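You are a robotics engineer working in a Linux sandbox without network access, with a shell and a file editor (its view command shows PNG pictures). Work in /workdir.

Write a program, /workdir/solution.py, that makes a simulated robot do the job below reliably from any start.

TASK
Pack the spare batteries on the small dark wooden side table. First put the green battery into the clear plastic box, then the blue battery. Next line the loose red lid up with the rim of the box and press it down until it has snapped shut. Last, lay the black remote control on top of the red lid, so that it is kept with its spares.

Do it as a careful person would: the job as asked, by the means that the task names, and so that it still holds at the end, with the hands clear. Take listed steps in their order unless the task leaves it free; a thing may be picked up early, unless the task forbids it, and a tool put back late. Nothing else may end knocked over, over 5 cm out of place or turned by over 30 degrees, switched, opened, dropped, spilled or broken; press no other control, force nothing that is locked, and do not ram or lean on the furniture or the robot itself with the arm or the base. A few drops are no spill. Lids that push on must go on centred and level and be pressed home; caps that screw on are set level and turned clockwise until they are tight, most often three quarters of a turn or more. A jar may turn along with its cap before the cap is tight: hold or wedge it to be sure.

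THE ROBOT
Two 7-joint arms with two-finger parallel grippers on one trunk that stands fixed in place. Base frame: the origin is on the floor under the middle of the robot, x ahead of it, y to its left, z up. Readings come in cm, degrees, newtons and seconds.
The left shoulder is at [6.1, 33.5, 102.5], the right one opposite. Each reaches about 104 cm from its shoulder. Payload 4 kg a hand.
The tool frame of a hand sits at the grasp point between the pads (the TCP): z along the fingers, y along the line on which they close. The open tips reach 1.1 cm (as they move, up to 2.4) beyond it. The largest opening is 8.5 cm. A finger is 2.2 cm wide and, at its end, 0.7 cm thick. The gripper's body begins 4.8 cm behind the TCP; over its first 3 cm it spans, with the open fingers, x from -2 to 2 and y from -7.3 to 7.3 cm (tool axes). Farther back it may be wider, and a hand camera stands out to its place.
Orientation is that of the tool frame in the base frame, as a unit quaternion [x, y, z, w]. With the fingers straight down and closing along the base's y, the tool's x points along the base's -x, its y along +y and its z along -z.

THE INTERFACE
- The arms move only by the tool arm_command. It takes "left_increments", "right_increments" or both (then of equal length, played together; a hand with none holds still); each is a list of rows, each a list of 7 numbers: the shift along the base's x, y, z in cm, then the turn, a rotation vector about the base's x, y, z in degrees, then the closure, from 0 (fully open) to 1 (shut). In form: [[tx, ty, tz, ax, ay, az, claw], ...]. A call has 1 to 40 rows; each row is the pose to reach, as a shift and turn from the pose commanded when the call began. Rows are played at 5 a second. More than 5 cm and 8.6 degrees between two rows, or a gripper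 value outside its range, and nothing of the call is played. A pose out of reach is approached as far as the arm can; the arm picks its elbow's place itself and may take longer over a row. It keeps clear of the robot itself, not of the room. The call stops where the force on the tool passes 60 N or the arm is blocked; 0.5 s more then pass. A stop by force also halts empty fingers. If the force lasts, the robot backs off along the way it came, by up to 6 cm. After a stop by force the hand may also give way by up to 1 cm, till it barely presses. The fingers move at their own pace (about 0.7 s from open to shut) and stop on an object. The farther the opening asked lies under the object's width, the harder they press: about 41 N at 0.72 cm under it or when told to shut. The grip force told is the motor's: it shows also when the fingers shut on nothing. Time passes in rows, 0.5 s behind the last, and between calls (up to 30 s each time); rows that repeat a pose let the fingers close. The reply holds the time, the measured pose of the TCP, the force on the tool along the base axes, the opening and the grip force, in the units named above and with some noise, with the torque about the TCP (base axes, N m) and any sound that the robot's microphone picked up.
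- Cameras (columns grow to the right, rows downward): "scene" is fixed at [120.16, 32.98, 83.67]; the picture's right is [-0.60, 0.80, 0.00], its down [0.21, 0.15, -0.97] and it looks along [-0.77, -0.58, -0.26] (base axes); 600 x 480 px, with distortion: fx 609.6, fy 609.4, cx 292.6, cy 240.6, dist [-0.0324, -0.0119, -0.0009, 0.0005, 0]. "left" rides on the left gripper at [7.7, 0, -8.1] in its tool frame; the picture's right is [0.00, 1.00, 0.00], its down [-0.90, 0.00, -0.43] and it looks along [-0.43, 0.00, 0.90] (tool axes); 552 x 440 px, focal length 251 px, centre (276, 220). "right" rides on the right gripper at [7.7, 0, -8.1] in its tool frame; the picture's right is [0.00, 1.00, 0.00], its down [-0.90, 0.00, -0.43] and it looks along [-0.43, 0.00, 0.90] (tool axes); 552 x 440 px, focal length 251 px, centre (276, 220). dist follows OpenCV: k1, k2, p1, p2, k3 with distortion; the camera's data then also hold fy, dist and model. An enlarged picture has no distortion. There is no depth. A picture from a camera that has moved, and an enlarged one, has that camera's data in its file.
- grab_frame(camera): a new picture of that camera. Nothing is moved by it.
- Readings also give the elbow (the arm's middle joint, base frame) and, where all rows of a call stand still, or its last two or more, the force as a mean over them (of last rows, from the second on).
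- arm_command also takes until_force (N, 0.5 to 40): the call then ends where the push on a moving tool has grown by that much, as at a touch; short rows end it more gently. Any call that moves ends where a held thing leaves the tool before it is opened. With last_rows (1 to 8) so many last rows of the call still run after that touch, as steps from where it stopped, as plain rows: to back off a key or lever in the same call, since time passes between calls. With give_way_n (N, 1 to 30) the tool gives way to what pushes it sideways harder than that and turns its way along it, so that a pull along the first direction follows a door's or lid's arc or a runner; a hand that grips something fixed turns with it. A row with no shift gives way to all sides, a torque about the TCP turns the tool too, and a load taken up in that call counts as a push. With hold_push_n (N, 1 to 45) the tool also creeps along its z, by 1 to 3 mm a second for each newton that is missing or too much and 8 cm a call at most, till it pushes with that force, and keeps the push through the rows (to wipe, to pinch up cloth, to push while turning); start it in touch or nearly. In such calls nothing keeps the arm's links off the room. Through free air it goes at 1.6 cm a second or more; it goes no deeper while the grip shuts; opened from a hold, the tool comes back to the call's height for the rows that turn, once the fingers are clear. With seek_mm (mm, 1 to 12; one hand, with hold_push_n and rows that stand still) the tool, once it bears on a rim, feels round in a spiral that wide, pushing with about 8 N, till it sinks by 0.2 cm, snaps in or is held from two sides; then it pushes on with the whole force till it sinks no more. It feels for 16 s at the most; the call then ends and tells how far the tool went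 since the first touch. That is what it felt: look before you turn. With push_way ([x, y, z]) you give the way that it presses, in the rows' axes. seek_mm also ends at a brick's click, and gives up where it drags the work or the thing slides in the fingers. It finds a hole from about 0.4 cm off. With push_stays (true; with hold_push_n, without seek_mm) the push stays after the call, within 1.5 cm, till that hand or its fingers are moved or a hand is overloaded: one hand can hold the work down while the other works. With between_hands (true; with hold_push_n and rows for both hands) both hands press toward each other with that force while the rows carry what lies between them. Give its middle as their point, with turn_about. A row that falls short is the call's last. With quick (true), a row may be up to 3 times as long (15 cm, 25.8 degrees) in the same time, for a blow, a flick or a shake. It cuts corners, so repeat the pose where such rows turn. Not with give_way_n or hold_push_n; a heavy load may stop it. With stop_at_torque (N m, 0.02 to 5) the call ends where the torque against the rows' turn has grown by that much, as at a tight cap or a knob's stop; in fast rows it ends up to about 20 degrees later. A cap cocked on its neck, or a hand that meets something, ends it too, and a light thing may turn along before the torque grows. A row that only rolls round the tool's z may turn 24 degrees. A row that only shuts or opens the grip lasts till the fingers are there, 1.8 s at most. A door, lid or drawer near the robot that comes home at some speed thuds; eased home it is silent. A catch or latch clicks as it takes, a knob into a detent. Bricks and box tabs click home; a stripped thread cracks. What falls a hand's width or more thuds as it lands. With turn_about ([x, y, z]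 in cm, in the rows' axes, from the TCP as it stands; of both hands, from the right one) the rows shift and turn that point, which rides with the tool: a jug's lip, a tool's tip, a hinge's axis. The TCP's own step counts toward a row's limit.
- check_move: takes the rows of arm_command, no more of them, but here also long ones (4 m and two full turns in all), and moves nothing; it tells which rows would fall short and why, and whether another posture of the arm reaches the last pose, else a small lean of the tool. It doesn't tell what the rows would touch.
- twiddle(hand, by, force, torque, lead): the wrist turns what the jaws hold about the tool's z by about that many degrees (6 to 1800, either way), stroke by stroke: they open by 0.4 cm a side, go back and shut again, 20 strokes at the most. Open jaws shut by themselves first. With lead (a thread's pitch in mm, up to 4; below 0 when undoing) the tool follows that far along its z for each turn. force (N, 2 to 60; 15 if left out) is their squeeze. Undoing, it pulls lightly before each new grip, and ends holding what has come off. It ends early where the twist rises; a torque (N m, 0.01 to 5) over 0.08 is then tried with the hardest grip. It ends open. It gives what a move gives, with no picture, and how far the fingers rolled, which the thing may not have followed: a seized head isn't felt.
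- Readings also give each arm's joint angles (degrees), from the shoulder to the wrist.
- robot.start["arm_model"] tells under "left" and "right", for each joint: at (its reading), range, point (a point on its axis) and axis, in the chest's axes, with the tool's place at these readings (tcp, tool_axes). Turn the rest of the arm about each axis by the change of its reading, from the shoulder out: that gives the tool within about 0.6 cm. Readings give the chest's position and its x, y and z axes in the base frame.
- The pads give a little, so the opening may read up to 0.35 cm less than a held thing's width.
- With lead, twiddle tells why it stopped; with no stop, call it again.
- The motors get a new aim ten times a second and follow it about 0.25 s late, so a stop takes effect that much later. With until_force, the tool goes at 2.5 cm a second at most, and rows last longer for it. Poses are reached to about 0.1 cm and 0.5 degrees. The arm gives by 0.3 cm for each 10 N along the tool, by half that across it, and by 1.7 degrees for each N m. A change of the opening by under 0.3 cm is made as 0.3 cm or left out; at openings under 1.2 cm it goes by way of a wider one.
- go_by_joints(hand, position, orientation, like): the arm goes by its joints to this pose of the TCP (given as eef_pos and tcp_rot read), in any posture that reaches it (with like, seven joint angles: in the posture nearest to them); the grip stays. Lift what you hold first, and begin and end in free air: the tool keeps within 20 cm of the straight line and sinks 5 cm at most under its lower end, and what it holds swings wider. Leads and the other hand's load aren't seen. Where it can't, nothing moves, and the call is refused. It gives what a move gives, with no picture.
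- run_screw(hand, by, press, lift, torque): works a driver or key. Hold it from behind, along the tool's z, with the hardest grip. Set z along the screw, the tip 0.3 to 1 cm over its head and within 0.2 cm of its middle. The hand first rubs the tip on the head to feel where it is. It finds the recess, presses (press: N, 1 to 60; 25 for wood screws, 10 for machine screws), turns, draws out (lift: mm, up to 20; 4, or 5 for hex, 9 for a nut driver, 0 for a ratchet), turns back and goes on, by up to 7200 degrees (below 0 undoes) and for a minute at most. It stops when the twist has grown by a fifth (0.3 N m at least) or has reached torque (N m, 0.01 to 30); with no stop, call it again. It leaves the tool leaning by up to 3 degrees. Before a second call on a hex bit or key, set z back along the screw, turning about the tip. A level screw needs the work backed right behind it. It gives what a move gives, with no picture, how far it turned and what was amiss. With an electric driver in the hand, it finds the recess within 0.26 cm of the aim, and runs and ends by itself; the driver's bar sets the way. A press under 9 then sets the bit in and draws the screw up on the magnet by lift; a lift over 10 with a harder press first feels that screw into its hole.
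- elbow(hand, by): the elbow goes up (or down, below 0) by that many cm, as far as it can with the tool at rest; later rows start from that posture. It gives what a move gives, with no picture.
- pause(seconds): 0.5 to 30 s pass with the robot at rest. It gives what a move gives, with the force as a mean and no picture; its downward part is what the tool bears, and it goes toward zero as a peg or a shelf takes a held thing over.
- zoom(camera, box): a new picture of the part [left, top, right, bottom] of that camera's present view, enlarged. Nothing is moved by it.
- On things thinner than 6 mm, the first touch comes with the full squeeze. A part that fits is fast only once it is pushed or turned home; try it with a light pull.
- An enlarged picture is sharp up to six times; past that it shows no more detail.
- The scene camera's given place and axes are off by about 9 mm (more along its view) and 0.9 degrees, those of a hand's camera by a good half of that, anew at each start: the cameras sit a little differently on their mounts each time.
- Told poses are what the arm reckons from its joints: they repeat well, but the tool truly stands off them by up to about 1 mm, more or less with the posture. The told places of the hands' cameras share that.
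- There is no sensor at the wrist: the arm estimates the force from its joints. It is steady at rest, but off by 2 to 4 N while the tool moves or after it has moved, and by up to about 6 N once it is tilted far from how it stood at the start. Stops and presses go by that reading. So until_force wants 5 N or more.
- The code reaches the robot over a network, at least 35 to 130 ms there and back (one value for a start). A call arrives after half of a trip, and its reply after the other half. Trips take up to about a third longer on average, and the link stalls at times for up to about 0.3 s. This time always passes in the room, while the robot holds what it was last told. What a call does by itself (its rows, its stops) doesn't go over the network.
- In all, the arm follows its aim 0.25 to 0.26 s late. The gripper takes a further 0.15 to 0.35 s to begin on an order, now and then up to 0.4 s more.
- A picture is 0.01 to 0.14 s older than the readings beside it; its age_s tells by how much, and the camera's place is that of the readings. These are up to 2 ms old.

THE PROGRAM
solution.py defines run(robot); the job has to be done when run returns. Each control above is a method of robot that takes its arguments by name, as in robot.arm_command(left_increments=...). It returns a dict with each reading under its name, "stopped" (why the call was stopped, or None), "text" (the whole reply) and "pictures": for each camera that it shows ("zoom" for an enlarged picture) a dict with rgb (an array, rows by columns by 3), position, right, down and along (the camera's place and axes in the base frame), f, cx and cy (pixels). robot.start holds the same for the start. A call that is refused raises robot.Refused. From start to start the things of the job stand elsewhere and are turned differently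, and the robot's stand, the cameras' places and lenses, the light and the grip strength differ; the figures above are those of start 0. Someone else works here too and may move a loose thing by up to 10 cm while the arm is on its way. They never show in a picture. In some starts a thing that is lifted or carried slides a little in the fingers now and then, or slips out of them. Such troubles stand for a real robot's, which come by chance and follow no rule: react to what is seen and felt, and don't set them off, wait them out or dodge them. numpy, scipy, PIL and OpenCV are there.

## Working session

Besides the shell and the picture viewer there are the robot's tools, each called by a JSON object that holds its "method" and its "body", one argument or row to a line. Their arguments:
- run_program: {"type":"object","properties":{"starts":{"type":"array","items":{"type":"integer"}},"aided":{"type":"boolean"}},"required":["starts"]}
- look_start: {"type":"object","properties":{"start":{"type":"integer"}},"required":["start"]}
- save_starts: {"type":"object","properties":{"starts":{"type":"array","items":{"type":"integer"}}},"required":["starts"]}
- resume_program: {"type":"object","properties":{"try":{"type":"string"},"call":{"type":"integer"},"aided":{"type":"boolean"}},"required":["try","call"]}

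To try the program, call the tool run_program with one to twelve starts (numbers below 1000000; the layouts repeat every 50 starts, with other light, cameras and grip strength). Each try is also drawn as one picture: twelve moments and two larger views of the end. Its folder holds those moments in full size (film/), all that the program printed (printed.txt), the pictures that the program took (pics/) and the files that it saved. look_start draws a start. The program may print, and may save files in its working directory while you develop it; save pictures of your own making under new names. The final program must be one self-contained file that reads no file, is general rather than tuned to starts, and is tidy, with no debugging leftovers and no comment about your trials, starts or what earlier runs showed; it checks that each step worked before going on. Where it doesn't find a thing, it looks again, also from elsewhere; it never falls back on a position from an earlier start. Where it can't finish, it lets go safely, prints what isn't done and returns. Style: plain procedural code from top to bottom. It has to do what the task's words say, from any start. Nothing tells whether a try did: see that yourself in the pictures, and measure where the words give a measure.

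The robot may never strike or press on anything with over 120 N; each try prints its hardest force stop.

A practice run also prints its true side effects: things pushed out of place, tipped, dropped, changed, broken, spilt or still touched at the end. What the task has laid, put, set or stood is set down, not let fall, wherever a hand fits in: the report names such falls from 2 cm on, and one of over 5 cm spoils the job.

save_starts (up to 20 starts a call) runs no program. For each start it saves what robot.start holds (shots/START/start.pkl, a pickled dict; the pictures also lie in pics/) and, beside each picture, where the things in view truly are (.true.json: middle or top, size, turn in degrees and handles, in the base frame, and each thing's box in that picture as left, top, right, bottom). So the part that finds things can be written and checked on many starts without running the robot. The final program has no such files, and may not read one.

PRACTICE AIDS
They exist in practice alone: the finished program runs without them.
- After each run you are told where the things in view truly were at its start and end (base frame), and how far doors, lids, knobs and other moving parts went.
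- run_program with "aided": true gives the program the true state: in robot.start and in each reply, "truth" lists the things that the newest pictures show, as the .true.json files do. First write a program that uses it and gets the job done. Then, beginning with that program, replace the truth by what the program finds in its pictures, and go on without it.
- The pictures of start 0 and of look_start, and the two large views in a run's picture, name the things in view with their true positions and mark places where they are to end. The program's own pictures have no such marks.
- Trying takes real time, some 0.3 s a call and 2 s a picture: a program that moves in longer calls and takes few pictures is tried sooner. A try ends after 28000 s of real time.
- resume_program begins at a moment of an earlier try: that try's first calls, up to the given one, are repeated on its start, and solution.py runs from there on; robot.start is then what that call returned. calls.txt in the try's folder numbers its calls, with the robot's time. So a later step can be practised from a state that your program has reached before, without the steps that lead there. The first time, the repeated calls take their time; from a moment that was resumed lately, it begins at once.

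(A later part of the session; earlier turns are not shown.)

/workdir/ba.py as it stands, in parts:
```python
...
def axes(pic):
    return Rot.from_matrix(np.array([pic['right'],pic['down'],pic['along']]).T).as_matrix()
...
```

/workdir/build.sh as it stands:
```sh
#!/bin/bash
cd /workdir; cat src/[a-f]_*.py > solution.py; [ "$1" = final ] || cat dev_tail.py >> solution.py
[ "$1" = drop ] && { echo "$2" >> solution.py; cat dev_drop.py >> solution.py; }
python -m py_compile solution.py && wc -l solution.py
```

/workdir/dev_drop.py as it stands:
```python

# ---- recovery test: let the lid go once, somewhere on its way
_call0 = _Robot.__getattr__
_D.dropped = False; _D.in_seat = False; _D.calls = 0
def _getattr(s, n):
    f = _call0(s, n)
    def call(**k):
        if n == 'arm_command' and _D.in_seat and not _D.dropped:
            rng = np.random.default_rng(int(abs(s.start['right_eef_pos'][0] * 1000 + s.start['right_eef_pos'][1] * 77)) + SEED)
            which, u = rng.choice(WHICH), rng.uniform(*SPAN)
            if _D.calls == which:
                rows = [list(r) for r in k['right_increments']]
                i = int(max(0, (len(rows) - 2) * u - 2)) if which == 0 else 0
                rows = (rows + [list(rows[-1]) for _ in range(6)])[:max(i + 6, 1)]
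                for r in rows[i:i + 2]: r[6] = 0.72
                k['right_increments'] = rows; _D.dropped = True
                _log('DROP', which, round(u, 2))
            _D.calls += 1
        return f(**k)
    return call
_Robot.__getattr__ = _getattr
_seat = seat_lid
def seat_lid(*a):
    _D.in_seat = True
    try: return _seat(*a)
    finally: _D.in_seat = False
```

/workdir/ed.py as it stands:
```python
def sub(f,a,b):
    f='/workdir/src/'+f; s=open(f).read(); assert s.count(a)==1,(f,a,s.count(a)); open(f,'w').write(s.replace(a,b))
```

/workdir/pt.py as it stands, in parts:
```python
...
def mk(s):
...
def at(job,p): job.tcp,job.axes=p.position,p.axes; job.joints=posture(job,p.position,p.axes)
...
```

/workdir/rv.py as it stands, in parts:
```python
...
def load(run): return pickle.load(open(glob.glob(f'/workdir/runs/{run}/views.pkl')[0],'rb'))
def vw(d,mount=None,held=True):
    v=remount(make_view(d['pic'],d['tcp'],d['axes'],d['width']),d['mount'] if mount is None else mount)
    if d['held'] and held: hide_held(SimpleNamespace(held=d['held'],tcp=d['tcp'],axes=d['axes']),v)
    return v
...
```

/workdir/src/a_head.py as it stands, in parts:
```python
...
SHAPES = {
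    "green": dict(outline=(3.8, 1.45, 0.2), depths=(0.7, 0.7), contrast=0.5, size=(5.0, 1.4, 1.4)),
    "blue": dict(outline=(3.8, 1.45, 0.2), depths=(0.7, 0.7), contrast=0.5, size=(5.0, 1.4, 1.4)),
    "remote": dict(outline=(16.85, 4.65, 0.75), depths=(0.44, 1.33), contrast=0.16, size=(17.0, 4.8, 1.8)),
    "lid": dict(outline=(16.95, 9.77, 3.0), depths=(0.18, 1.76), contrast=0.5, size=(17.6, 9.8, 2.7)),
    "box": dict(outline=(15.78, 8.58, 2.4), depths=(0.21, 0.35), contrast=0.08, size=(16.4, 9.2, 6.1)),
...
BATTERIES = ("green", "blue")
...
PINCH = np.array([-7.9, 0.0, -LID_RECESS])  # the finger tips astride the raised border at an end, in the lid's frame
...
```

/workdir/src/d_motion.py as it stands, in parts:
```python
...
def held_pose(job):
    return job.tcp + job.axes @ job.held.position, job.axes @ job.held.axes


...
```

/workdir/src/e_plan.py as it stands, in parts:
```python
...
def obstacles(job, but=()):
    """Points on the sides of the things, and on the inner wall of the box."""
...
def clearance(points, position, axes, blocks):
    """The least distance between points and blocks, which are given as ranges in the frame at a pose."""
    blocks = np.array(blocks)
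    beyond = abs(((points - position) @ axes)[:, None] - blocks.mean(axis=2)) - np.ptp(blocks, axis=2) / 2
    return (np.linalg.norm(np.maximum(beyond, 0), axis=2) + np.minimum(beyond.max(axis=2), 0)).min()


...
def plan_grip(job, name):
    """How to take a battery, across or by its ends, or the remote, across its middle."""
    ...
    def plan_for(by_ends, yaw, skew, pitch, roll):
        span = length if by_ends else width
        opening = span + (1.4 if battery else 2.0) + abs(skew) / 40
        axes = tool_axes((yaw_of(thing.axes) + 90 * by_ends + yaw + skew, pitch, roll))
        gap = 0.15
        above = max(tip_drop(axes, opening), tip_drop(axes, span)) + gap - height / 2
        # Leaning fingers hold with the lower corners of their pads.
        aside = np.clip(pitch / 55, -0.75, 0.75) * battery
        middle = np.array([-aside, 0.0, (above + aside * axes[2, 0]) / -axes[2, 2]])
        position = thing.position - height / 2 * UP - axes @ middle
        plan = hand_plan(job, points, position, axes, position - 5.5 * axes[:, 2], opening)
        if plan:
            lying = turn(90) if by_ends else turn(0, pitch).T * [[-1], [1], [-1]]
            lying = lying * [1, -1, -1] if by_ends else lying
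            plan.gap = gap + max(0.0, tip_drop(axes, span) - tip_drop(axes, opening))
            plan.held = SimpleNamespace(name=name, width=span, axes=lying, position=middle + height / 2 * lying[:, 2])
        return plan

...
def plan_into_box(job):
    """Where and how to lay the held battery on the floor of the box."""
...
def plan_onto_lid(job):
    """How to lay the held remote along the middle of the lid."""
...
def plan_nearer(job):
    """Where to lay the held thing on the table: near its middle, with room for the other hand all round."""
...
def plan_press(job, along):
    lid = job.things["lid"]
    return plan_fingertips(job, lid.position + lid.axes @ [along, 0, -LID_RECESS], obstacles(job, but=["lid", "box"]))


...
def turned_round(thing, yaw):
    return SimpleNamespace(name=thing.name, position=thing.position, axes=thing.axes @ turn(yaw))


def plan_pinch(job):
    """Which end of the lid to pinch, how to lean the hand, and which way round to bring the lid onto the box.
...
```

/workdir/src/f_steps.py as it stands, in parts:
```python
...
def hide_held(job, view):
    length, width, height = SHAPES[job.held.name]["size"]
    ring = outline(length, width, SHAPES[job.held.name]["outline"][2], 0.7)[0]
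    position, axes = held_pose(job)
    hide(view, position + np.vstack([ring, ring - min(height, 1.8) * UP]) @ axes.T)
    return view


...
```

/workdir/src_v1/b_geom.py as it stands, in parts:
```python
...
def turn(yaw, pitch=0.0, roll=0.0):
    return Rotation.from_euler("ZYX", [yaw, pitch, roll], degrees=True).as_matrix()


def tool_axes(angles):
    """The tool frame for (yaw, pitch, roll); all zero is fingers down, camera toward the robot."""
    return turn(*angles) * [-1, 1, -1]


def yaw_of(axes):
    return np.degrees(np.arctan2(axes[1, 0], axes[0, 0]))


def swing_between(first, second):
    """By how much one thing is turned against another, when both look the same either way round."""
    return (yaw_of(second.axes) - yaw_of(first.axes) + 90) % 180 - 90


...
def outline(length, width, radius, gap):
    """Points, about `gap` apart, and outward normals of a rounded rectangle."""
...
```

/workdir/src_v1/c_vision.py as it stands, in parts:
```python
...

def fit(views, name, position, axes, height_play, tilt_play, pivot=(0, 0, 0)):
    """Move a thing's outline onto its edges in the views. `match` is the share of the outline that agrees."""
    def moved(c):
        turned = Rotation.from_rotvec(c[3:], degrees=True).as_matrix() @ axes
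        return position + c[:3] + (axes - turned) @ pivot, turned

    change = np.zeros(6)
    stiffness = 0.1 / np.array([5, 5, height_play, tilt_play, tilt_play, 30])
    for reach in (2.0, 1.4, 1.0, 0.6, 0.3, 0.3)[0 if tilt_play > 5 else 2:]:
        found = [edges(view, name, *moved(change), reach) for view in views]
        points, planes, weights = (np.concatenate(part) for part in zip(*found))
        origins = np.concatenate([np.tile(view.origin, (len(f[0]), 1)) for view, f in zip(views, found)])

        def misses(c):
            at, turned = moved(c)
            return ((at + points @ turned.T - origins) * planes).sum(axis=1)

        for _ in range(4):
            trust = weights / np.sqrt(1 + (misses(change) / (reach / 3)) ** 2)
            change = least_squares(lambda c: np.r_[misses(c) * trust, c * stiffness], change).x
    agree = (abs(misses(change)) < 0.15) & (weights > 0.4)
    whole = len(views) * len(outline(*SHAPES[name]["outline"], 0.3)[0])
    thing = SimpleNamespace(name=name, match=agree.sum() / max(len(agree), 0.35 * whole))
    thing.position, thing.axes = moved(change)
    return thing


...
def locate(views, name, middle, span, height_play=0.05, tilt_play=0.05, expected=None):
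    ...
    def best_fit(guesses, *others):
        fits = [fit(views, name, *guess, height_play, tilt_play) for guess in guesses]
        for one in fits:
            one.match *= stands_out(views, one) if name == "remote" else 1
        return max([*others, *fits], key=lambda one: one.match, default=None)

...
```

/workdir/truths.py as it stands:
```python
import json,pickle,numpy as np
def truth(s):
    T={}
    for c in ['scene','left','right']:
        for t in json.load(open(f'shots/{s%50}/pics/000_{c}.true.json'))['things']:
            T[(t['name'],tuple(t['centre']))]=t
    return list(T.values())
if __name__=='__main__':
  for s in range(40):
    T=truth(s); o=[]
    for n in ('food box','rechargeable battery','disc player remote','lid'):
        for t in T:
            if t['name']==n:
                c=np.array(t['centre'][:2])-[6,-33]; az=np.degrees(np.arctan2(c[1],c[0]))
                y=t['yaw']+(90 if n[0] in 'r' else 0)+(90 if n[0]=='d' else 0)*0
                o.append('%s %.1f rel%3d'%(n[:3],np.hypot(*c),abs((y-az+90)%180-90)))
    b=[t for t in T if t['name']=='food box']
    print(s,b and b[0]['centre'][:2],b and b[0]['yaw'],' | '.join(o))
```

View /workdir/pics/b.png

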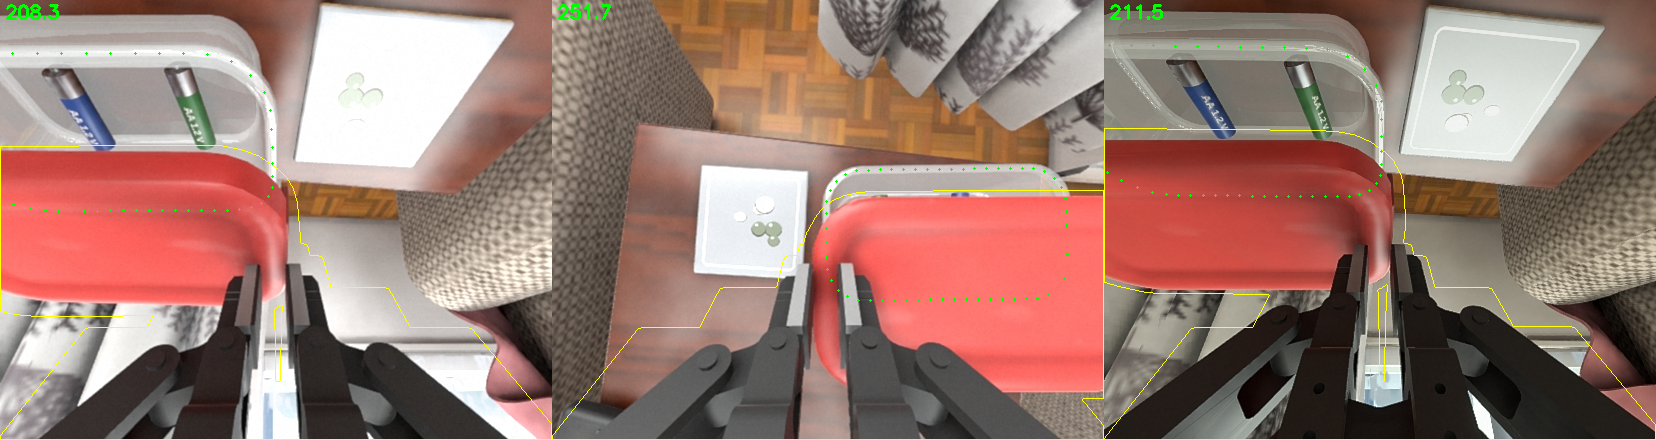

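```bash
cd /workdir && cat > q.py <<'E'
from ed import sub
sub('e_plan.py','(above + aside * axes[2, 0]) / -axes[2, 2]','(above - aside * axes[2, 0]) / -axes[2, 2]')
sub('c_vision.py','def fit(views, name, position, axes, height_play, tilt_play, pivot=(0, 0, 0)):','def fit(views, name, position, axes, height_play, tilt_play, pivot=(0, 0, 0), widest=1.0):')
sub('c_vision.py','''    for reach in (2.0, 1.4, 1.0, 0.6, 0.3, 0.3)[0 if tilt_play > 5 else 2:]:
''','''    for reach in [reach for reach in (2.0, 1.4, 1.0, 0.6, 0.3, 0.3) if reach <= widest]:
''')
sub('c_vision.py','''        fits = [fit(views, name, *guess, height_play, tilt_play) for guess in guesses]''','''        widest = 2.0 if tilt_play > 5 else 1.0
        fits = [fit(views, name, *guess, height_play, tilt_play, widest=widest) for guess in guesses]''')
E
python q.py; grep -n 'fit(' src/*.py; cat > q.py <<'E'
from rv import *
import os,multiprocessing as mp
def one(run):
    out=[]
    try: V=load(run)
    except Exception: return out
    rng=np.random.default_rng(0)
    for d in V:
        if not(d['held'] and d['held'].name=='lid' and 'box' in d['things'] and 'box' in d['truth']): continue
        job=SimpleNamespace(held=d['held'],tcp=d['tcp'],axes=d['axes'])
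        view=vw(d,held=False); position,axes=held_pose(job); box=d['things']['box']
        if np.linalg.norm((position-box.position)[:2])>6: continue
        fits=[fit([view],'lid',position+(axes-g)@PINCH,g,.15,3.,PINCH) for g in (axes@turn(0,s) for s in (0,3.5,7,-3.5))]
        lid=max(fits,key=lambda o:o.match)
        if lid.match>.55: job.held.position,job.held.axes=(lid.position-job.tcp)@job.axes,job.axes.T@lid.axes
        hide_held(job,view); T=d['truth']['box'][0]
        for k in range(7):
            a=rng.uniform(0,6.28); r=0 if k==0 else rng.uniform(2,10)
            b=SimpleNamespace(position=box.position+[r*np.cos(a),r*np.sin(a),0],axes=turn(0 if k==0 else rng.uniform(-15,15))@box.axes)
            o=[]
            for w in (1.0,.3):
                s=fit([view],'box',b.position,b.axes,.05,.05,widest=w); o+=[s.match,abs(swing_between(b,s)),np.linalg.norm((s.position-T)[:2])]
            out.append((run,d['t'],k,np.linalg.norm((b.position-T)[:2]),*o))
    return out
if __name__=='__main__':
    runs=[os.path.basename(os.path.dirname(f)) for f in sorted(glob.glob('runs/0[23]*/views.pkl'))][-130:]
    R=sum(mp.Pool(os.cpu_count()).map(one,runs),[])
    pickle.dump(R,open('sr.pkl','wb'))
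    A=np.array([r[2:] for r in R]); t=A[(A[:,0]==0)&(A[:,1]<1)]; f=A[A[:,1]>1.5]
    print(len(t),'true: wide',np.sort(t[:,2])[:12],'narrow',np.sort(t[:,5])[:12])
    print('err wide',np.sort(t[t[:,2]>.8,4])[-5:],'narrow',np.sort(t[t[:,5]>.8,7])[-5:])
    print(len(f),'false: wide',np.sort(f[(f[:,4]>1)&(f[:,3]<7),2])[-12:],'narrow',np.sort(f[(f[:,7]>1),5])[-12:])
    for r in R:
        if r[2]==0 and r[4]<.8: print(r[0],r[1],np.array(r[3:]))
E
nproc; time python q.py
```

```text
src/c_vision.py:158:def fit(views, name, position, axes, height_play, tilt_play, pivot=(0, 0, 0), widest=1.0):
src/c_vision.py:196:    def best_fit(guesses, *others):
src/c_vision.py:198:        fits = [fit(views, name, *guess, height_play, tilt_play, widest=widest) for guess in guesses]
src/c_vision.py:204:    thing = best_fit(guesses + ([] if expected is None else [(middle, expected)]))
src/c_vision.py:208:        thing = best_fit([(thing.position + shift * thing.axes[:, 0], thing.axes) for shift in shifts], thing)
src/f_steps.py:274:    fits = [fit([view], "lid", position + (axes - guess) @ PINCH, guess, 0.15, 3.0, PINCH) for guess in sagged]
src/f_steps.py:278:    seen = fit([hide_held(job, view)], "box", box.position, box.axes, 0.05, 0.05)
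2
102 true: wide [0.   0.   0.   0.   0.33 0.35 0.68 0.68 0.69 0.73 0.77 0.83] narrow [0.   0.   0.   0.   0.69 0.71 0.71 0.73 0.73 0.77 0.81 0.83]
err wide [0.21 0.22 0.23 0.26 0.31] narrow [0.22 0.23 0.26 0.31 0.32]
688 false: wide [0.69 0.7  0.7  0.71 0.72 0.72 0.73 0.74 0.75 0.76 0.76 0.77] narrow [0.63 0.64 0.65 0.66 0.66 0.68 0.68 0.69 0.69 0.7  0.73 0.79]
025_start13 116.7 [0.19 0.   0.   0.19 0.   0.   0.19]
025_start16 131.6 [0.06 0.   0.   0.06 0.   0.   0.06]
025_start16 139.6 [0.11 0.   0.   0.11 0.   0.   0.11]
025_start16 148.0 [0.14 0.   0.   0.14 0.   0.   0.14]
028_start55 122.3 [ 3.35  0.21 24.41  4.89  0.23  8.35  3.58]
028_start55 164.2 [0.03 0.68 4.83 0.33 0.69 4.69 0.31]
028_start55 207.6 [0.05 0.77 4.68 0.34 0.77 4.61 0.33]
028_start55 250.5 [0.24 0.73 3.74 0.32 0.73 3.58 0.33]
028_start55 293.8 [0.03 0.68 5.32 0.34 0.71 5.29 0.34]
028_start55 338.7 [0.05 0.69 4.82 0.29 0.71 4.76 0.29]
028_start58 108.9 [11.62  0.39  4.05 11.13  0.35  2.91 11.25]
028_start58 144.8 [11.61  0.29  4.31 11.23  0.39  2.6  11.29]
028_start58 181.6 [11.63  0.18  8.61 10.58  0.19  4.75 11.62]
031_start105 190.2 [ 2.02  0.8  13.62  3.06  0.25  1.59  2.26]
031_start105 217.4 [2.09 0.27 2.63 2.2  0.27 0.19 2.03]
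032_start100 122.7 [ 7.68  0.37 12.14  7.91  0.36  2.    7.52]
032_start103 129.5 [4.21 0.38 9.93 5.59 0.29 1.87 4.27]
032_start104 133.3 [6.54 0.37 3.64 6.19 0.38 1.65 6.29]
032_start112 130.4 [5.27 0.54 4.37 4.81 0.43 1.58 5.12]
032_start125 126.2 [10.09  0.37  1.48 11.18  0.29  1.03 10.38]
035_start38 208.3 [0.04 0.33 7.75 0.74 0.73 0.92 0.13]
035_start88 211.5 [ 0.03  0.35 14.38  0.02  0.81  0.58  0.18]
real	0m26.497s
user	0m45.475s
sys	0m2.008s
```

```bash
cd /workdir && cat > q.py <<'E'
import pickle,numpy as np
A=np.array([r[2:] for r in pickle.load(open('sr.pkl','rb'))]); t=A[(A[:,0]==0)&(A[:,1]<1)]; f=A[A[:,1]>1.5]
def best(A): return np.where((A[:,2]>=A[:,5])[:,None],A[:,2:5],A[:,5:8])
for thr in (.55,.6,.65):
  for nm,g in (('wide',lambda A:A[:,2:5]),('max',best)):
    a,b=g(t),g(f)
    print(thr,nm,'true accepted',((a[:,0]>=thr)&(a[:,1]<=7)).sum(),len(t),'false accepted',((b[:,0]>=thr)&(b[:,1]<=7)&(b[:,2]>1)).sum(),len(f))
E
python q.py
```

```text
0.55 wide true accepted 96 102 false accepted 33 688
0.55 max true accepted 98 102 false accepted 35 688
0.6 wide true accepted 96 102 false accepted 27 688
0.6 max true accepted 98 102 false accepted 30 688
0.65 wide true accepted 96 102 false accepted 16 688
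0.65 max true accepted 98 102 false accepted 17 688
```

```bash
cd /workdir && cat > q.py <<'E'
from ed import sub
sub('f_steps.py','''    seen = fit([hide_held(job, view)], "box", box.position, box.axes, 0.05, 0.05)
    if seen.match < 0.55 or''','''    hide_held(job, view)
    fits = [fit([view], "box", box.position, box.axes, 0.05, 0.05, widest=widest) for widest in (1.0, 0.3)]
    seen = max(fits, key=lambda one: one.match)
    if seen.match < 0.6 or''')
E
python q.py; cat > mc.py <<'E'
from pt import *
import multiprocessing as mp
def foot(t):
    L,W,_=SHAPES[t.name]['size']; return t.position+outline(L,W,.2,.5)[0]@t.axes.T
def one(a):
    s,name,seed=a; rng=np.random.default_rng(seed); job=mk(s); lid=job.things['lid']
    yaw=(yaw_of(lid.axes)-90+90)%180-90; R=turn(yaw); corner=lid.position+R@[-5,-6,0]
    th=job.things[name]; p0=th.position.copy(); others=obstacles(job,[name])
    for _ in range(200):
        an=rng.uniform(0,6.28); th.position=p0+rng.uniform(4,10)*np.array([np.cos(an),np.sin(an),0])
        f=(foot(th)-corner)@R; size=np.array(SHAPES[name]['size'])
        flat=others*[1,1,0]+th.position*[0,0,1]
        if f[:,:2].min()>-1 and f[:,:2].max()<35 and clearance(flat,th.position,th.axes,[np.c_[-size,size]/2])>.5: break
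    else: return None
    note_=[]; where=th.position[:2].round(0); job.lid_place=turned_round(lid,0)
    def grip(n):
        p=plan_grip(job,n)
        if p is None:
            h=mk(s); h.things=job.things; h.mirror=np.array([1,-1,1]); h.tcp=np.array([64,15,70.]); h.axes=tool_axes((170,0,0))
            q=plan_grip(h,n)
            if q is None: return None
            at(h,q); h.held=q.held; r=plan_nearer(h)
            if r is None: return None
            at(h,r); t=job.things[n]; z=t.position[2]; t.position,t.axes=held_pose(h); t.position[2]=z; t.axes=turn(yaw_of(t.axes))
            note_.append('left %s %.1f %.1f'%(n,q.cost,r.cost)); p=plan_grip(job,n)
        if p and p.cost>8: note_.append('grip %s %.1f'%(n,p.cost))
        return p
    def out(x): return (s,name,where,note_+([x] if x else []))
    for n in BATTERIES:
        p=grip(n)
        if p is None: return out('FAIL grip '+n)
        at(job,p); job.held=p.held; job.by_ends=p.held.width>3
        q=plan_into_box(job)
        if q is None: return out('FAIL box '+n)
        if q.cost>14: note_.append('box %.1f'%q.cost)
        at(job,q); t=job.things[n]; t.position,t.axes=held_pose(job); t.position[2]=48.7; t.axes=turn(yaw_of(t.axes)); job.held=None
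    box=job.things['box']; p=plan_pinch(job)
    if p is None or not p.to_box: return out('FAIL pinch')
    if p.cost>10: note_.append('pinch %.1f'%p.cost)
    job.things['lid']=SimpleNamespace(name='lid',position=box.position+[0,0,.7],axes=box.axes)
    if plan_press(job,0) is None: return out('FAIL press')
    p=grip('remote')
    if p is None: return out('FAIL grip remote')
    at(job,p); job.held=p.held; q=plan_onto_lid(job)
    if q is None: return out('FAIL onto lid')
    if q.cost>6: note_.append('onto %.1f'%q.cost)
    return out(None)
if __name__=='__main__':
    jobs=[(s,n,s*100+i*10+k) for s in eval(sys.argv[1]) for i,n in enumerate(('green','blue','box','lid','remote')) for k in range(int(sys.argv[2]))]
    R=[r for r in mp.Pool(2).map(one,jobs,1) if r]
    print(len(R),'cases')
    for r in R:
        if r[3]: print(*r)
E
export OMP_NUM_THREADS=1 OPENBLAS_NUM_THREADS=1; time python mc.py 'range(40)' 1
```

```text
185 cases
3 box [ 81. -12.] ['box 17.2', 'box 20.8', 'onto 6.5']
4 remote [56. 10.] ['grip green 16.9']
6 blue [62. -3.] ['grip blue 11.3']
9 box [ 73. -17.] ['box 14.5']
10 box [ 71. -21.] ['box 14.5']
16 lid [51. -9.] ['grip blue 8.0']
20 green [85.  5.] ['left green 4.7 3.2']
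20 blue [79. -8.] ['grip blue 23.9']
21 blue [ 64. -22.] ['grip blue 10.3']
25 box [74. -7.] ['box 15.2']
29 box [ 80. -11.] ['box 19.7', 'onto 7.8']
33 green [75. -4.] ['grip green 14.9']
33 blue [80. -6.] ['grip blue 13.3']
35 box [ 73. -23.] ['box 14.5']
38 green [82. -2.] ['pinch 11.6']
38 blue [67. -9.] ['left green 5.3 1.0', 'pinch 11.5']
38 box [ 76. -19.] ['left green 5.3 2.0']
38 lid [ 64. -18.] ['left green 5.3 2.0']
38 remote [61. -1.] ['left green 5.3 2.0', 'pinch 11.6']
39 green [67. -4.] ['grip green 13.3']
real	3m53.133s
user	7m38.530s
sys	0m0.195s
```

```bash
cd /workdir && ./build.sh && awk 'length>120' src/*.py
```

```text
1283 solution.py
```

{"method": "run_program", "body": {
  "starts": [188,153,155,168,170,177,178,179,180,182,186,161],
  "aided": true
}}

```text
start 188: the program ran to its end; ended at 329 s after 187 calls; force stops 0; side effects: none; picture: runs/036_start188/film.png
truly, at the start (base frame, cm): rechargeable battery middle [86.2, 5.4, 47.7], turned -25.0 degrees; food box middle [82.0, -17.7, 50.0], turned 94.0 degrees; rechargeable battery middle [71.0, -8.2, 47.7], turned -90.0 degrees; disc player remote middle [62.0, 3.1, 47.9], turned -12.0 degrees; lid middle [59.5, -20.3, 48.3], turned -90.0 degrees; disc player remote eject button middle [62.3, 9.8, 49.0], slid to -0.0 (shut 0.0, open 0.2); disc player remote play button middle [61.8, 7.4, 49.0], slid to -0.0 (shut 0.0, open 0.2); disc player remote stop button middle [63.9, 7.0, 49.0], slid to -0.0 (shut 0.0, open 0.2); grey cushion middle [27.1, -48.0, 52.3]
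truly, at the end (base frame, cm): rechargeable battery middle [83.1, -14.3, 48.1], turned -82.0 degrees; food box middle [82.7, -17.5, 50.0], turned 94.0 degrees; rechargeable battery middle [83.4, -20.6, 48.1], turned -81.0 degrees; disc player remote middle [82.7, -17.3, 54.7], turned 3.0 degrees; lid middle [82.7, -17.5, 52.9], turned 94.0 degrees; disc player remote eject button middle [81.2, -10.8, 55.8], slid to -0.0 (shut 0.0, open 0.2); disc player remote play button middle [81.4, -13.2, 55.8], slid to -0.0 (shut 0.0, open 0.2); disc player remote stop button middle [83.6, -13.1, 55.8], slid to -0.0 (shut 0.0, open 0.2); coaster middle [82.0, -3.2, 47.2], turned -90.0 degrees
truly, parts that move: disc player remote eject button slides from 0 (shut) to 2 (open) mm: -0 at the start, -0 to -0 on the way, -0 at the end; disc player remote play button slides from 0 (shut) to 2 (open) mm: -0 at the start, -0 to -0 on the way, -0 at the end; disc player remote stop button slides from 0 (shut) to 2 (open) mm: -0 at the start, -0 to -0 on the way, -0 at the end
Done: both batteries are in the shut box and the remote lies on its lid.

start 153: the program ran to its end; ended at 179 s after 103 calls; force stops 0; side effects: none; picture: runs/036_start153/film.png
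truly, at the start (base frame, cm): rechargeable battery middle [78.3, 4.0, 47.7], turned 0.0 degrees; food box middle [79.0, -19.8, 50.0], turned -148.0 degrees; rechargeable battery middle [72.4, -5.5, 47.7], turned 55.0 degrees; disc player remote middle [66.8, 3.0, 47.9], turned -90.0 degrees; lid middle [63.3, -15.0, 48.8], turned -90.0 degrees; disc player remote play button middle [71.0, 4.1, 49.0], slid to -0.0 (shut 0.0, open 0.2); disc player remote eject button middle [73.4, 4.1, 49.0], slid to -0.0 (shut 0.0, open 0.2); disc player remote stop button middle [71.0, 1.9, 49.0], slid to -0.0 (shut 0.0, open 0.2); grey cushion middle [27.1, -48.0, 52.3]
truly, at the end (base frame, cm): rechargeable battery middle [81.7, -21.0, 48.1], turned 123.0 degrees; food box middle [79.3, -20.2, 50.0], turned -147.0 degrees; rechargeable battery middle [79.4, -17.8, 48.1], turned -55.0 degrees; disc player remote middle [79.3, -20.0, 54.7], turned -57.0 degrees; lid middle [79.3, -20.2, 52.9], turned -148.0 degrees; disc player remote play button middle [82.2, -16.9, 55.8], slid to -0.0 (shut 0.0, open 0.2); disc player remote stop button middle [83.4, -18.7, 55.8], slid to -0.0 (shut 0.0, open 0.2); disc player remote eject button middle [84.2, -15.6, 55.8], slid to -0.0 (shut 0.0, open 0.2); coaster middle [85.8, 2.0, 47.2], turned -90.0 degrees
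truly, parts that move: disc player remote play button slides from 0 (shut) to 2 (open) mm: -0 at the start, -0 to -0 on the way, -0 at the end; disc player remote eject button slides from 0 (shut) to 2 (open) mm: -0 at the start, -0 to -0 on the way, -0 at the end; disc player remote stop button slides from 0 (shut) to 2 (open) mm: -0 at the start, -0 to -0 on the way, -0 at the end
Done: both batteries are in the shut box and the remote lies on its lid.

start 155: the program ran to its end; ended at 211 s after 123 calls; force stops 0; side effects: none; picture: runs/036_start155/film.png
truly, at the start (base frame, cm): rechargeable battery middle [77.8, 5.6, 47.7], turned 88.0 degrees; food box middle [82.0, -21.9, 50.0], turned 75.0 degrees; rechargeable battery middle [68.6, -6.6, 47.7], turned 37.0 degrees; disc player remote middle [56.6, 0.2, 47.9], turned -5.0 degrees; lid middle [59.5, -19.5, 48.3], turned -90.0 degrees; grey cushion middle [27.1, -48.0, 52.3]; disc player remote eject button middle [56.1, 6.9, 49.0], slid to -0.0 (shut 0.0, open 0.2); disc player remote stop button middle [58.1, 4.3, 49.0], slid to -0.0 (shut 0.0, open 0.2); disc player remote play button middle [55.9, 4.5, 49.0], slid to -0.0 (shut 0.0, open 0.2)
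truly, at the end (base frame, cm): rechargeable battery middle [83.5, -18.9, 48.1], turned 80.0 degrees; food box middle [82.7, -22.1, 50.0], turned 75.0 degrees; rechargeable battery middle [82.5, -22.9, 48.1], turned 75.0 degrees; disc player remote middle [82.6, -22.2, 54.7], turned -14.0 degrees; lid middle [82.7, -22.1, 52.9], turned -105.0 degrees; disc player remote play button middle [82.6, -17.8, 55.8], slid to -0.0 (shut 0.0, open 0.2); disc player remote eject button middle [83.2, -15.5, 55.8], slid to -0.0 (shut 0.0, open 0.2); disc player remote stop button middle [84.7, -18.4, 55.8], slid to -0.0 (shut 0.0, open 0.2); coaster middle [82.0, -2.4, 47.2], turned -90.0 degrees
truly, parts that move: disc player remote eject button slides from 0 (shut) to 2 (open) mm: -0 at the start, -0 to -0 on the way, -0 at the end; disc player remote stop button slides from 0 (shut) to 2 (open) mm: -0 at the start, -0 to -0 on the way, -0 at the end; disc player remote play button slides from 0 (shut) to 2 (open) mm: -0 at the start, -0 to -0 on the way, -0 at the end
Done: both batteries are in the shut box and the remote lies on its lid.

start 168: the program ran to its end; ended at 190 s after 111 calls; force stops 0; side effects: none; picture: runs/036_start168/film.png
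truly, at the start (base frame, cm): rechargeable battery middle [78.6, 4.0, 47.7], turned 0.0 degrees; food box middle [81.9, -20.7, 50.0], turned 109.0 degrees; rechargeable battery middle [74.1, -0.4, 47.7], turned -33.0 degrees; disc player remote middle [60.7, 3.3, 47.9], turned -72.0 degrees; lid middle [63.6, -15.0, 48.8], turned -90.0 degrees; disc player remote play button middle [64.4, 5.6, 49.0], slid to -0.0 (shut 0.0, open 0.2); disc player remote eject button middle [66.7, 6.3, 49.0], slid to -0.0 (shut 0.0, open 0.2); disc player remote stop button middle [65.0, 3.5, 49.0], slid to -0.0 (shut 0.0, open 0.2)
truly, at the end (base frame, cm): rechargeable battery middle [85.3, -21.4, 48.1], turned 15.0 degrees; food box middle [83.3, -20.2, 50.0], turned 107.0 degrees; rechargeable battery middle [82.5, -17.1, 48.1], turned -68.0 degrees; disc player remote middle [83.0, -20.6, 54.7], turned 18.0 degrees; lid middle [83.3, -20.2, 52.9], turned -73.0 degrees; disc player remote eject button middle [79.9, -14.7, 55.8], slid to -0.0 (shut 0.0, open 0.2); disc player remote play button middle [80.6, -17.0, 55.8], slid to -0.0 (shut 0.0, open 0.2); disc player remote stop button middle [82.7, -16.3, 55.8], slid to -0.0 (shut 0.0, open 0.2); coaster middle [86.1, 2.0, 47.2], turned -90.0 degrees
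truly, parts that move: disc player remote play button slides from 0 (shut) to 2 (open) mm: -0 at the start, -0 to -0 on the way, -0 at the end; disc player remote eject button slides from 0 (shut) to 2 (open) mm: -0 at the start, -0 to -0 on the way, -0 at the end; disc player remote stop button slides from 0 (shut) to 2 (open) mm: -0 at the start, -0 to -0 on the way, -0 at the end
Done: both batteries are in the shut box and the remote lies on its lid.

start 170: the program ran to its end; ended at 169 s after 103 calls; force stops 0; side effects: none; picture: runs/036_start170/film.png
truly, at the start (base frame, cm): rechargeable battery middle [78.3, 4.0, 47.7], turned 0.0 degrees; food box middle [80.4, -18.3, 50.0], turned 109.0 degrees; rechargeable battery middle [74.8, -3.0, 47.7], turned -90.0 degrees; disc player remote middle [66.8, 3.0, 47.9], turned -90.0 degrees; lid middle [63.3, -15.0, 48.8], turned -90.0 degrees; disc player remote play button middle [71.0, 4.1, 49.0], slid to -0.0 (shut 0.0, open 0.2); disc player remote stop button middle [71.0, 1.9, 49.0], slid to -0.0 (shut 0.0, open 0.2); disc player remote eject button middle [73.4, 4.1, 49.0], slid to -0.0 (shut 0.0, open 0.2); grey cushion middle [27.1, -48.0, 52.3]; coaster middle [85.8, 2.0, 47.2], turned -90.0 degrees
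truly, at the end (base frame, cm): rechargeable battery middle [82.4, -16.2, 48.1], turned 20.0 degrees; food box middle [81.4, -18.2, 50.0], turned 110.0 degrees; rechargeable battery middle [82.7, -21.4, 48.1], turned -72.0 degrees; disc player remote middle [81.1, -18.4, 54.7], turned -160.0 degrees; lid middle [81.4, -18.2, 52.9], turned -70.0 degrees; disc player remote play button middle [83.6, -22.0, 55.8], slid to -0.0 (shut 0.0, open 0.2); disc player remote stop button middle [81.5, -22.7, 55.8], slid to -0.0 (shut 0.0, open 0.2); disc player remote eject button middle [84.4, -24.2, 55.8], slid to -0.0 (shut 0.0, open 0.2); coaster middle [85.8, 2.0, 47.2], turned -90.0 degrees
truly, parts that move: disc player remote play button slides from 0 (shut) to 2 (open) mm: -0 at the start, -0 to -0 on the way, -0 at the end; disc player remote stop button slides from 0 (shut) to 2 (open) mm: -0 at the start, -0 to -0 on the way, -0 at the end; disc player remote eject button slides from 0 (shut) to 2 (open) mm: -0 at the start, -0 to -0 on the way, -0 at the end
Done: both batteries are in the shut box and the remote lies on its lid.

start 177: the program ran to its end; ended at 180 s after 104 calls; force stops 0; side effects: none; picture: runs/036_start177/film.png
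truly, at the start (base frame, cm): rechargeable battery middle [72.8, 6.4, 47.7], turned 169.0 degrees; food box middle [69.0, -19.2, 50.0], turned -90.0 degrees; rechargeable battery middle [62.6, -4.2, 47.7], turned 9.0 degrees; disc player remote middle [53.8, 0.1, 47.9], turned 162.0 degrees; lid middle [54.5, -19.2, 48.8], turned -90.0 degrees; disc player remote stop button middle [51.5, -3.6, 49.0], slid to -0.0 (shut 0.0, open 0.2); disc player remote play button middle [53.6, -4.2, 49.0], slid to -0.0 (shut 0.0, open 0.2); disc player remote eject button middle [52.9, -6.5, 49.0], slid to -0.0 (shut 0.0, open 0.2); coaster middle [77.0, -2.2, 47.2], turned -90.0 degrees
truly, at the end (base frame, cm): rechargeable battery middle [69.5, -23.2, 48.1], turned 88.0 degrees; food box middle [69.4, -19.4, 50.0], turned -90.0 degrees; rechargeable battery middle [69.8, -16.1, 48.1], turned 89.0 degrees; disc player remote middle [69.2, -19.3, 54.7], turned -180.0 degrees; lid middle [69.4, -19.4, 52.9], turned -90.0 degrees; disc player remote stop button middle [68.1, -23.5, 55.8], slid to -0.0 (shut 0.0, open 0.2); disc player remote play button middle [70.3, -23.5, 55.8], slid to -0.0 (shut 0.0, open 0.2); disc player remote eject button middle [70.4, -25.9, 55.8], slid to -0.0 (shut 0.0, open 0.2); coaster middle [77.0, -2.2, 47.2], turned -90.0 degrees
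truly, parts that move: disc player remote stop button slides from 0 (shut) to 2 (open) mm: -0 at the start, -0 to -0 on the way, -0 at the end; disc player remote play button slides from 0 (shut) to 2 (open) mm: -0 at the start, -0 to -0 on the way, -0 at the end; disc player remote eject button slides from 0 (shut) to 2 (open) mm: -0 at the start, -0 to -0 on the way, -0 at the end
Done: both batteries are in the shut box and the remote lies on its lid.

start 178: the program ran to its end; ended at 174 s after 104 calls; force stops 0; side effects: none; picture: runs/036_start178/film.png
truly, at the start (base frame, cm): rechargeable battery middle [74.7, 6.0, 47.7], turned -101.0 degrees; food box middle [68.8, -21.3, 50.0], turned -67.0 degrees; rechargeable battery middle [58.1, -2.2, 47.7], turned 137.0 degrees; disc player remote middle [48.8, 3.2, 47.9], turned -14.0 degrees; lid middle [49.5, -19.5, 48.3], turned -90.0 degrees; disc player remote stop button middle [50.9, 7.0, 49.0], slid to -0.0 (shut 0.0, open 0.2); disc player remote eject button middle [49.4, 9.9, 49.0], slid to -0.0 (shut 0.0, open 0.2); disc player remote play button middle [48.8, 7.5, 49.0], slid to -0.0 (shut 0.0, open 0.2); grey cushion middle [17.1, -48.0, 52.3]; coaster middle [72.0, -2.3, 47.2], turned -90.0 degrees
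truly, at the end (base frame, cm): rechargeable battery middle [67.8, -18.3, 48.1], turned -63.0 degrees; food box middle [69.1, -21.2, 50.0], turned -67.0 degrees; rechargeable battery middle [70.7, -24.3, 48.1], turned 114.0 degrees; disc player remote middle [69.0, -21.1, 54.7], turned 24.0 degrees; lid middle [69.1, -21.2, 52.9], turned -66.0 degrees; disc player remote play button middle [66.3, -17.7, 55.8], slid to -0.0 (shut 0.0, open 0.2); disc player remote eject button middle [65.3, -15.5, 55.8], slid to -0.0 (shut 0.0, open 0.2); disc player remote stop button middle [68.3, -16.8, 55.8], slid to -0.0 (shut 0.0, open 0.2); coaster middle [72.0, -2.3, 47.2], turned -90.0 degrees
truly, parts that move: disc player remote stop button slides from 0 (shut) to 2 (open) mm: -0 at the start, -0 to -0 on the way, -0 at the end; disc player remote eject button slides from 0 (shut) to 2 (open) mm: -0 at the start, -0 to -0 on the way, -0 at the end; disc player remote play button slides from 0 (shut) to 2 (open) mm: -0 at the start, -0 to -0 on the way, -0 at the end
Done: both batteries are in the shut box and the remote lies on its lid.

start 179: the program ran to its end; ended at 186 s after 107 calls; force stops 0; side effects: none; picture: runs/036_start179/film.png
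truly, at the start (base frame, cm): rechargeable battery middle [76.9, 4.0, 47.7], turned 0.0 degrees; food box middle [78.9, -19.3, 50.0], turned 61.0 degrees; rechargeable battery middle [66.3, -2.1, 47.7], turned 81.0 degrees; disc player remote middle [59.7, 4.4, 47.9], turned -102.0 degrees; lid middle [61.9, -15.0, 48.8], turned -90.0 degrees; disc player remote play button middle [64.0, 4.6, 49.0], slid to -0.0 (shut 0.0, open 0.2); disc player remote eject button middle [66.4, 4.1, 49.0], slid to -0.0 (shut 0.0, open 0.2); disc player remote stop button middle [63.6, 2.5, 49.0], slid to -0.0 (shut 0.0, open 0.2); grey cushion middle [27.1, -48.0, 52.3]
truly, at the end (base frame, cm): rechargeable battery middle [82.0, -19.3, 48.1], turned 151.0 degrees; food box middle [79.4, -19.6, 50.0], turned 61.0 degrees; rechargeable battery middle [79.4, -18.0, 48.1], turned -25.0 degrees; disc player remote middle [79.3, -19.5, 54.7], turned -28.0 degrees; lid middle [79.4, -19.6, 52.9], turned -119.0 degrees; disc player remote play button middle [80.3, -15.3, 55.8], slid to -0.0 (shut 0.0, open 0.2); disc player remote eject button middle [81.5, -13.2, 55.8], slid to -0.0 (shut 0.0, open 0.2); disc player remote stop button middle [82.3, -16.3, 55.8], slid to -0.0 (shut 0.0, open 0.2); coaster middle [84.4, 2.0, 47.2], turned -90.0 degrees
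truly, parts that move: disc player remote play button slides from 0 (shut) to 2 (open) mm: -0 at the start, -0 to -0 on the way, -0 at the end; disc player remote eject button slides from 0 (shut) to 2 (open) mm: -0 at the start, -0 to -0 on the way, -0 at the end; disc player remote stop button slides from 0 (shut) to 2 (open) mm: -0 at the start, -0 to -0 on the way, -0 at the end
Done: both batteries are in the shut box and the remote lies on its lid.

start 180: the program ran to its end; ended at 219 s after 124 calls; force stops 0; side effects: none; picture: runs/036_start180/film.png
truly, at the start (base frame, cm): rechargeable battery middle [77.1, 1.7, 47.7], turned -134.0 degrees; food box middle [76.9, -23.4, 50.0], turned -2.0 degrees; rechargeable battery middle [71.0, -13.5, 47.7], turned -90.0 degrees; disc player remote middle [58.4, -1.8, 47.9], turned -28.0 degrees; lid middle [59.5, -25.6, 48.3], turned -90.0 degrees; disc player remote eject button middle [60.5, 4.5, 49.0], slid to -0.0 (shut 0.0, open 0.2); disc player remote play button middle [59.4, 2.4, 49.0], slid to -0.0 (shut 0.0, open 0.2); disc player remote stop button middle [61.4, 1.4, 49.0], slid to -0.0 (shut 0.0, open 0.2); grey cushion middle [27.1, -53.0, 52.3]
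truly, at the end (base frame, cm): rechargeable battery middle [78.4, -24.3, 48.1], turned 8.0 degrees; food box middle [77.0, -22.9, 50.0], turned -2.0 degrees; rechargeable battery middle [78.4, -21.7, 48.1], turned -96.0 degrees; disc player remote middle [76.9, -22.9, 54.7], turned -92.0 degrees; lid middle [77.0, -22.9, 52.9], turned 178.0 degrees; disc player remote play button middle [81.2, -22.0, 55.8], slid to -0.0 (shut 0.0, open 0.2); disc player remote stop button middle [81.1, -24.1, 55.8], slid to -0.0 (shut 0.0, open 0.2); disc player remote eject button middle [83.6, -22.0, 55.8], slid to -0.0 (shut 0.0, open 0.2); coaster middle [82.0, -8.5, 47.2], turned -90.0 degrees
truly, parts that move: disc player remote eject button slides from 0 (shut) to 2 (open) mm: -0 at the start, -0 to -0 on the way, -0 at the end; disc player remote play button slides from 0 (shut) to 2 (open) mm: -0 at the start, -0 to -0 on the way, -0 at the end; disc player remote stop button slides from 0 (shut) to 2 (open) mm: -0 at the start, -0 to -0 on the way, -0 at the end
Done: both batteries are in the shut box and the remote lies on its lid.

start 182: the program ran to its end; ended at 193 s after 117 calls; force stops 0; side effects: none; picture: runs/036_start182/film.png
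truly, at the start (base frame, cm): rechargeable battery middle [75.8, 6.1, 47.7], turned 118.0 degrees; food box middle [76.8, -19.5, 50.0], turned 146.0 degrees; rechargeable battery middle [63.1, -16.1, 47.7], turned -45.0 degrees; disc player remote middle [56.6, 0.1, 47.9], turned -116.0 degrees; lid middle [54.5, -20.7, 48.3], turned -90.0 degrees; red patterned cushion middle [53.1, 68.8, 52.9]; mustard cushion middle [65.8, 68.4, 55.6]; mustard cushion middle [76.0, 60.7, 55.4]
truly, at the end (base frame, cm): rechargeable battery middle [80.1, -21.0, 48.1], turned 143.0 degrees; food box middle [77.2, -19.1, 50.0], turned 146.0 degrees; rechargeable battery middle [74.9, -16.9, 48.1], turned -33.0 degrees; disc player remote middle [77.2, -18.9, 54.7], turned -124.0 degrees; lid middle [77.2, -19.1, 52.9], turned -34.0 degrees; disc player remote play button middle [81.3, -20.3, 55.8], slid to -0.0 (shut 0.0, open 0.2); disc player remote stop button middle [80.1, -22.2, 55.8], slid to -0.0 (shut 0.0, open 0.2); disc player remote eject button middle [83.3, -21.7, 55.8], slid to -0.0 (shut 0.0, open 0.2); coaster middle [77.0, -3.6, 47.2], turned -90.0 degrees
truly, parts that move: disc player remote stop button slides from 0 (shut) to 2 (open) mm: -0 at the start, -0 to -0 on the way, -0 at the end; disc player remote eject button slides from 0 (shut) to 2 (open) mm: -0 at the start, -0 to -0 on the way, -0 at the end; disc player remote play button slides from 0 (shut) to 2 (open) mm: -0 at the start, -0 to -0 on the way, -0 at the end
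Done: both batteries are in the shut box and the remote lies on its lid.

start 186: the program ran to its end; ended at 171 s after 105 calls; force stops 0; side effects: none; picture: runs/036_start186/film.png
truly, at the start (base frame, cm): rechargeable battery middle [71.2, 7.6, 47.7], turned -85.0 degrees; food box middle [76.1, -21.6, 50.0], turned -91.0 degrees; rechargeable battery middle [68.8, 3.4, 47.7], turned -99.0 degrees; disc player remote middle [54.8, 0.3, 47.9], turned 103.0 degrees; lid middle [58.0, -15.0, 48.8], turned -90.0 degrees; disc player remote stop button middle [50.5, 0.4, 49.0], slid to -0.0 (shut 0.0, open 0.2); disc player remote play button middle [51.0, -1.8, 49.0], slid to -0.0 (shut 0.0, open 0.2); disc player remote eject button middle [48.6, -2.3, 49.0], slid to -0.0 (shut 0.0, open 0.2); coaster middle [80.5, 2.0, 47.2], turned -90.0 degrees
truly, at the end (base frame, cm): rechargeable battery middle [76.9, -19.0, 48.1], turned -88.0 degrees; food box middle [76.6, -21.8, 50.0], turned -91.0 degrees; rechargeable battery middle [76.6, -24.8, 48.1], turned -94.0 degrees; disc player remote middle [76.3, -21.9, 54.7], turned 178.0 degrees; lid middle [76.6, -21.8, 52.9], turned -91.0 degrees; disc player remote stop button middle [75.1, -26.1, 55.8], slid to -0.0 (shut 0.0, open 0.2); disc player remote play button middle [77.3, -26.1, 55.8], slid to -0.0 (shut 0.0, open 0.2); disc player remote eject button middle [77.2, -28.5, 55.8], slid to -0.0 (shut 0.0, open 0.2); coaster middle [80.5, 2.0, 47.2], turned -90.0 degrees
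truly, parts that move: disc player remote stop button slides from 0 (shut) to 2 (open) mm: -0 at the start, -0 to -0 on the way, -0 at the end; disc player remote play button slides from 0 (shut) to 2 (open) mm: -0 at the start, -0 to -0 on the way, -0 at the end; disc player remote eject button slides from 0 (shut) to 2 (open) mm: -0 at the start, -0 to -0 on the way, -0 at the end
Done: both batteries are in the shut box and the remote lies on its lid.

start 161: the program ran to its end; ended at 187 s after 104 calls; force stops 0; side effects: none; picture: runs/036_start161/film.png
truly, at the start (base frame, cm): rechargeable battery middle [72.6, 4.8, 47.7], turned 39.0 degrees; food box middle [65.7, -21.3, 50.0], turned -62.0 degrees; rechargeable battery middle [58.2, -4.8, 47.7], turned 170.0 degrees; disc player remote middle [49.4, 1.9, 47.9], turned -8.0 degrees; lid middle [49.5, -21.3, 48.3], turned -90.0 degrees; red patterned cushion middle [48.1, 68.8, 52.9]; mustard cushion middle [60.8, 68.4, 55.6]; mustard cushion middle [71.0, 60.6, 55.4]
truly, at the end (base frame, cm): food box middle [65.0, -21.5, 50.0], turned -61.0 degrees; disc player remote middle [65.1, -21.5, 54.7], turned 29.0 degrees; lid middle [65.0, -21.5, 52.9], turned -61.0 degrees; disc player remote play button middle [62.1, -18.4, 55.8], slid to -0.0 (shut 0.0, open 0.2); disc player remote stop button middle [64.0, -17.3, 55.8], slid to -0.0 (shut 0.0, open 0.2); disc player remote eject button middle [60.9, -16.3, 55.8], slid to -0.0 (shut 0.0, open 0.2); coaster middle [72.0, -4.3, 47.2], turned -90.0 degrees
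truly, parts that move: disc player remote stop button slides from 0 (shut) to 2 (open) mm: -0 at the start, -0 to -0 on the way, -0 at the end; disc player remote play button slides from 0 (shut) to 2 (open) mm: -0 at the start, -0 to -0 on the way, -0 at the end; disc player remote eject button slides from 0 (shut) to 2 (open) mm: -0 at the start, -0 to -0 on the way, -0 at the end
Done: both batteries are in the shut box and the remote lies on its lid.
```

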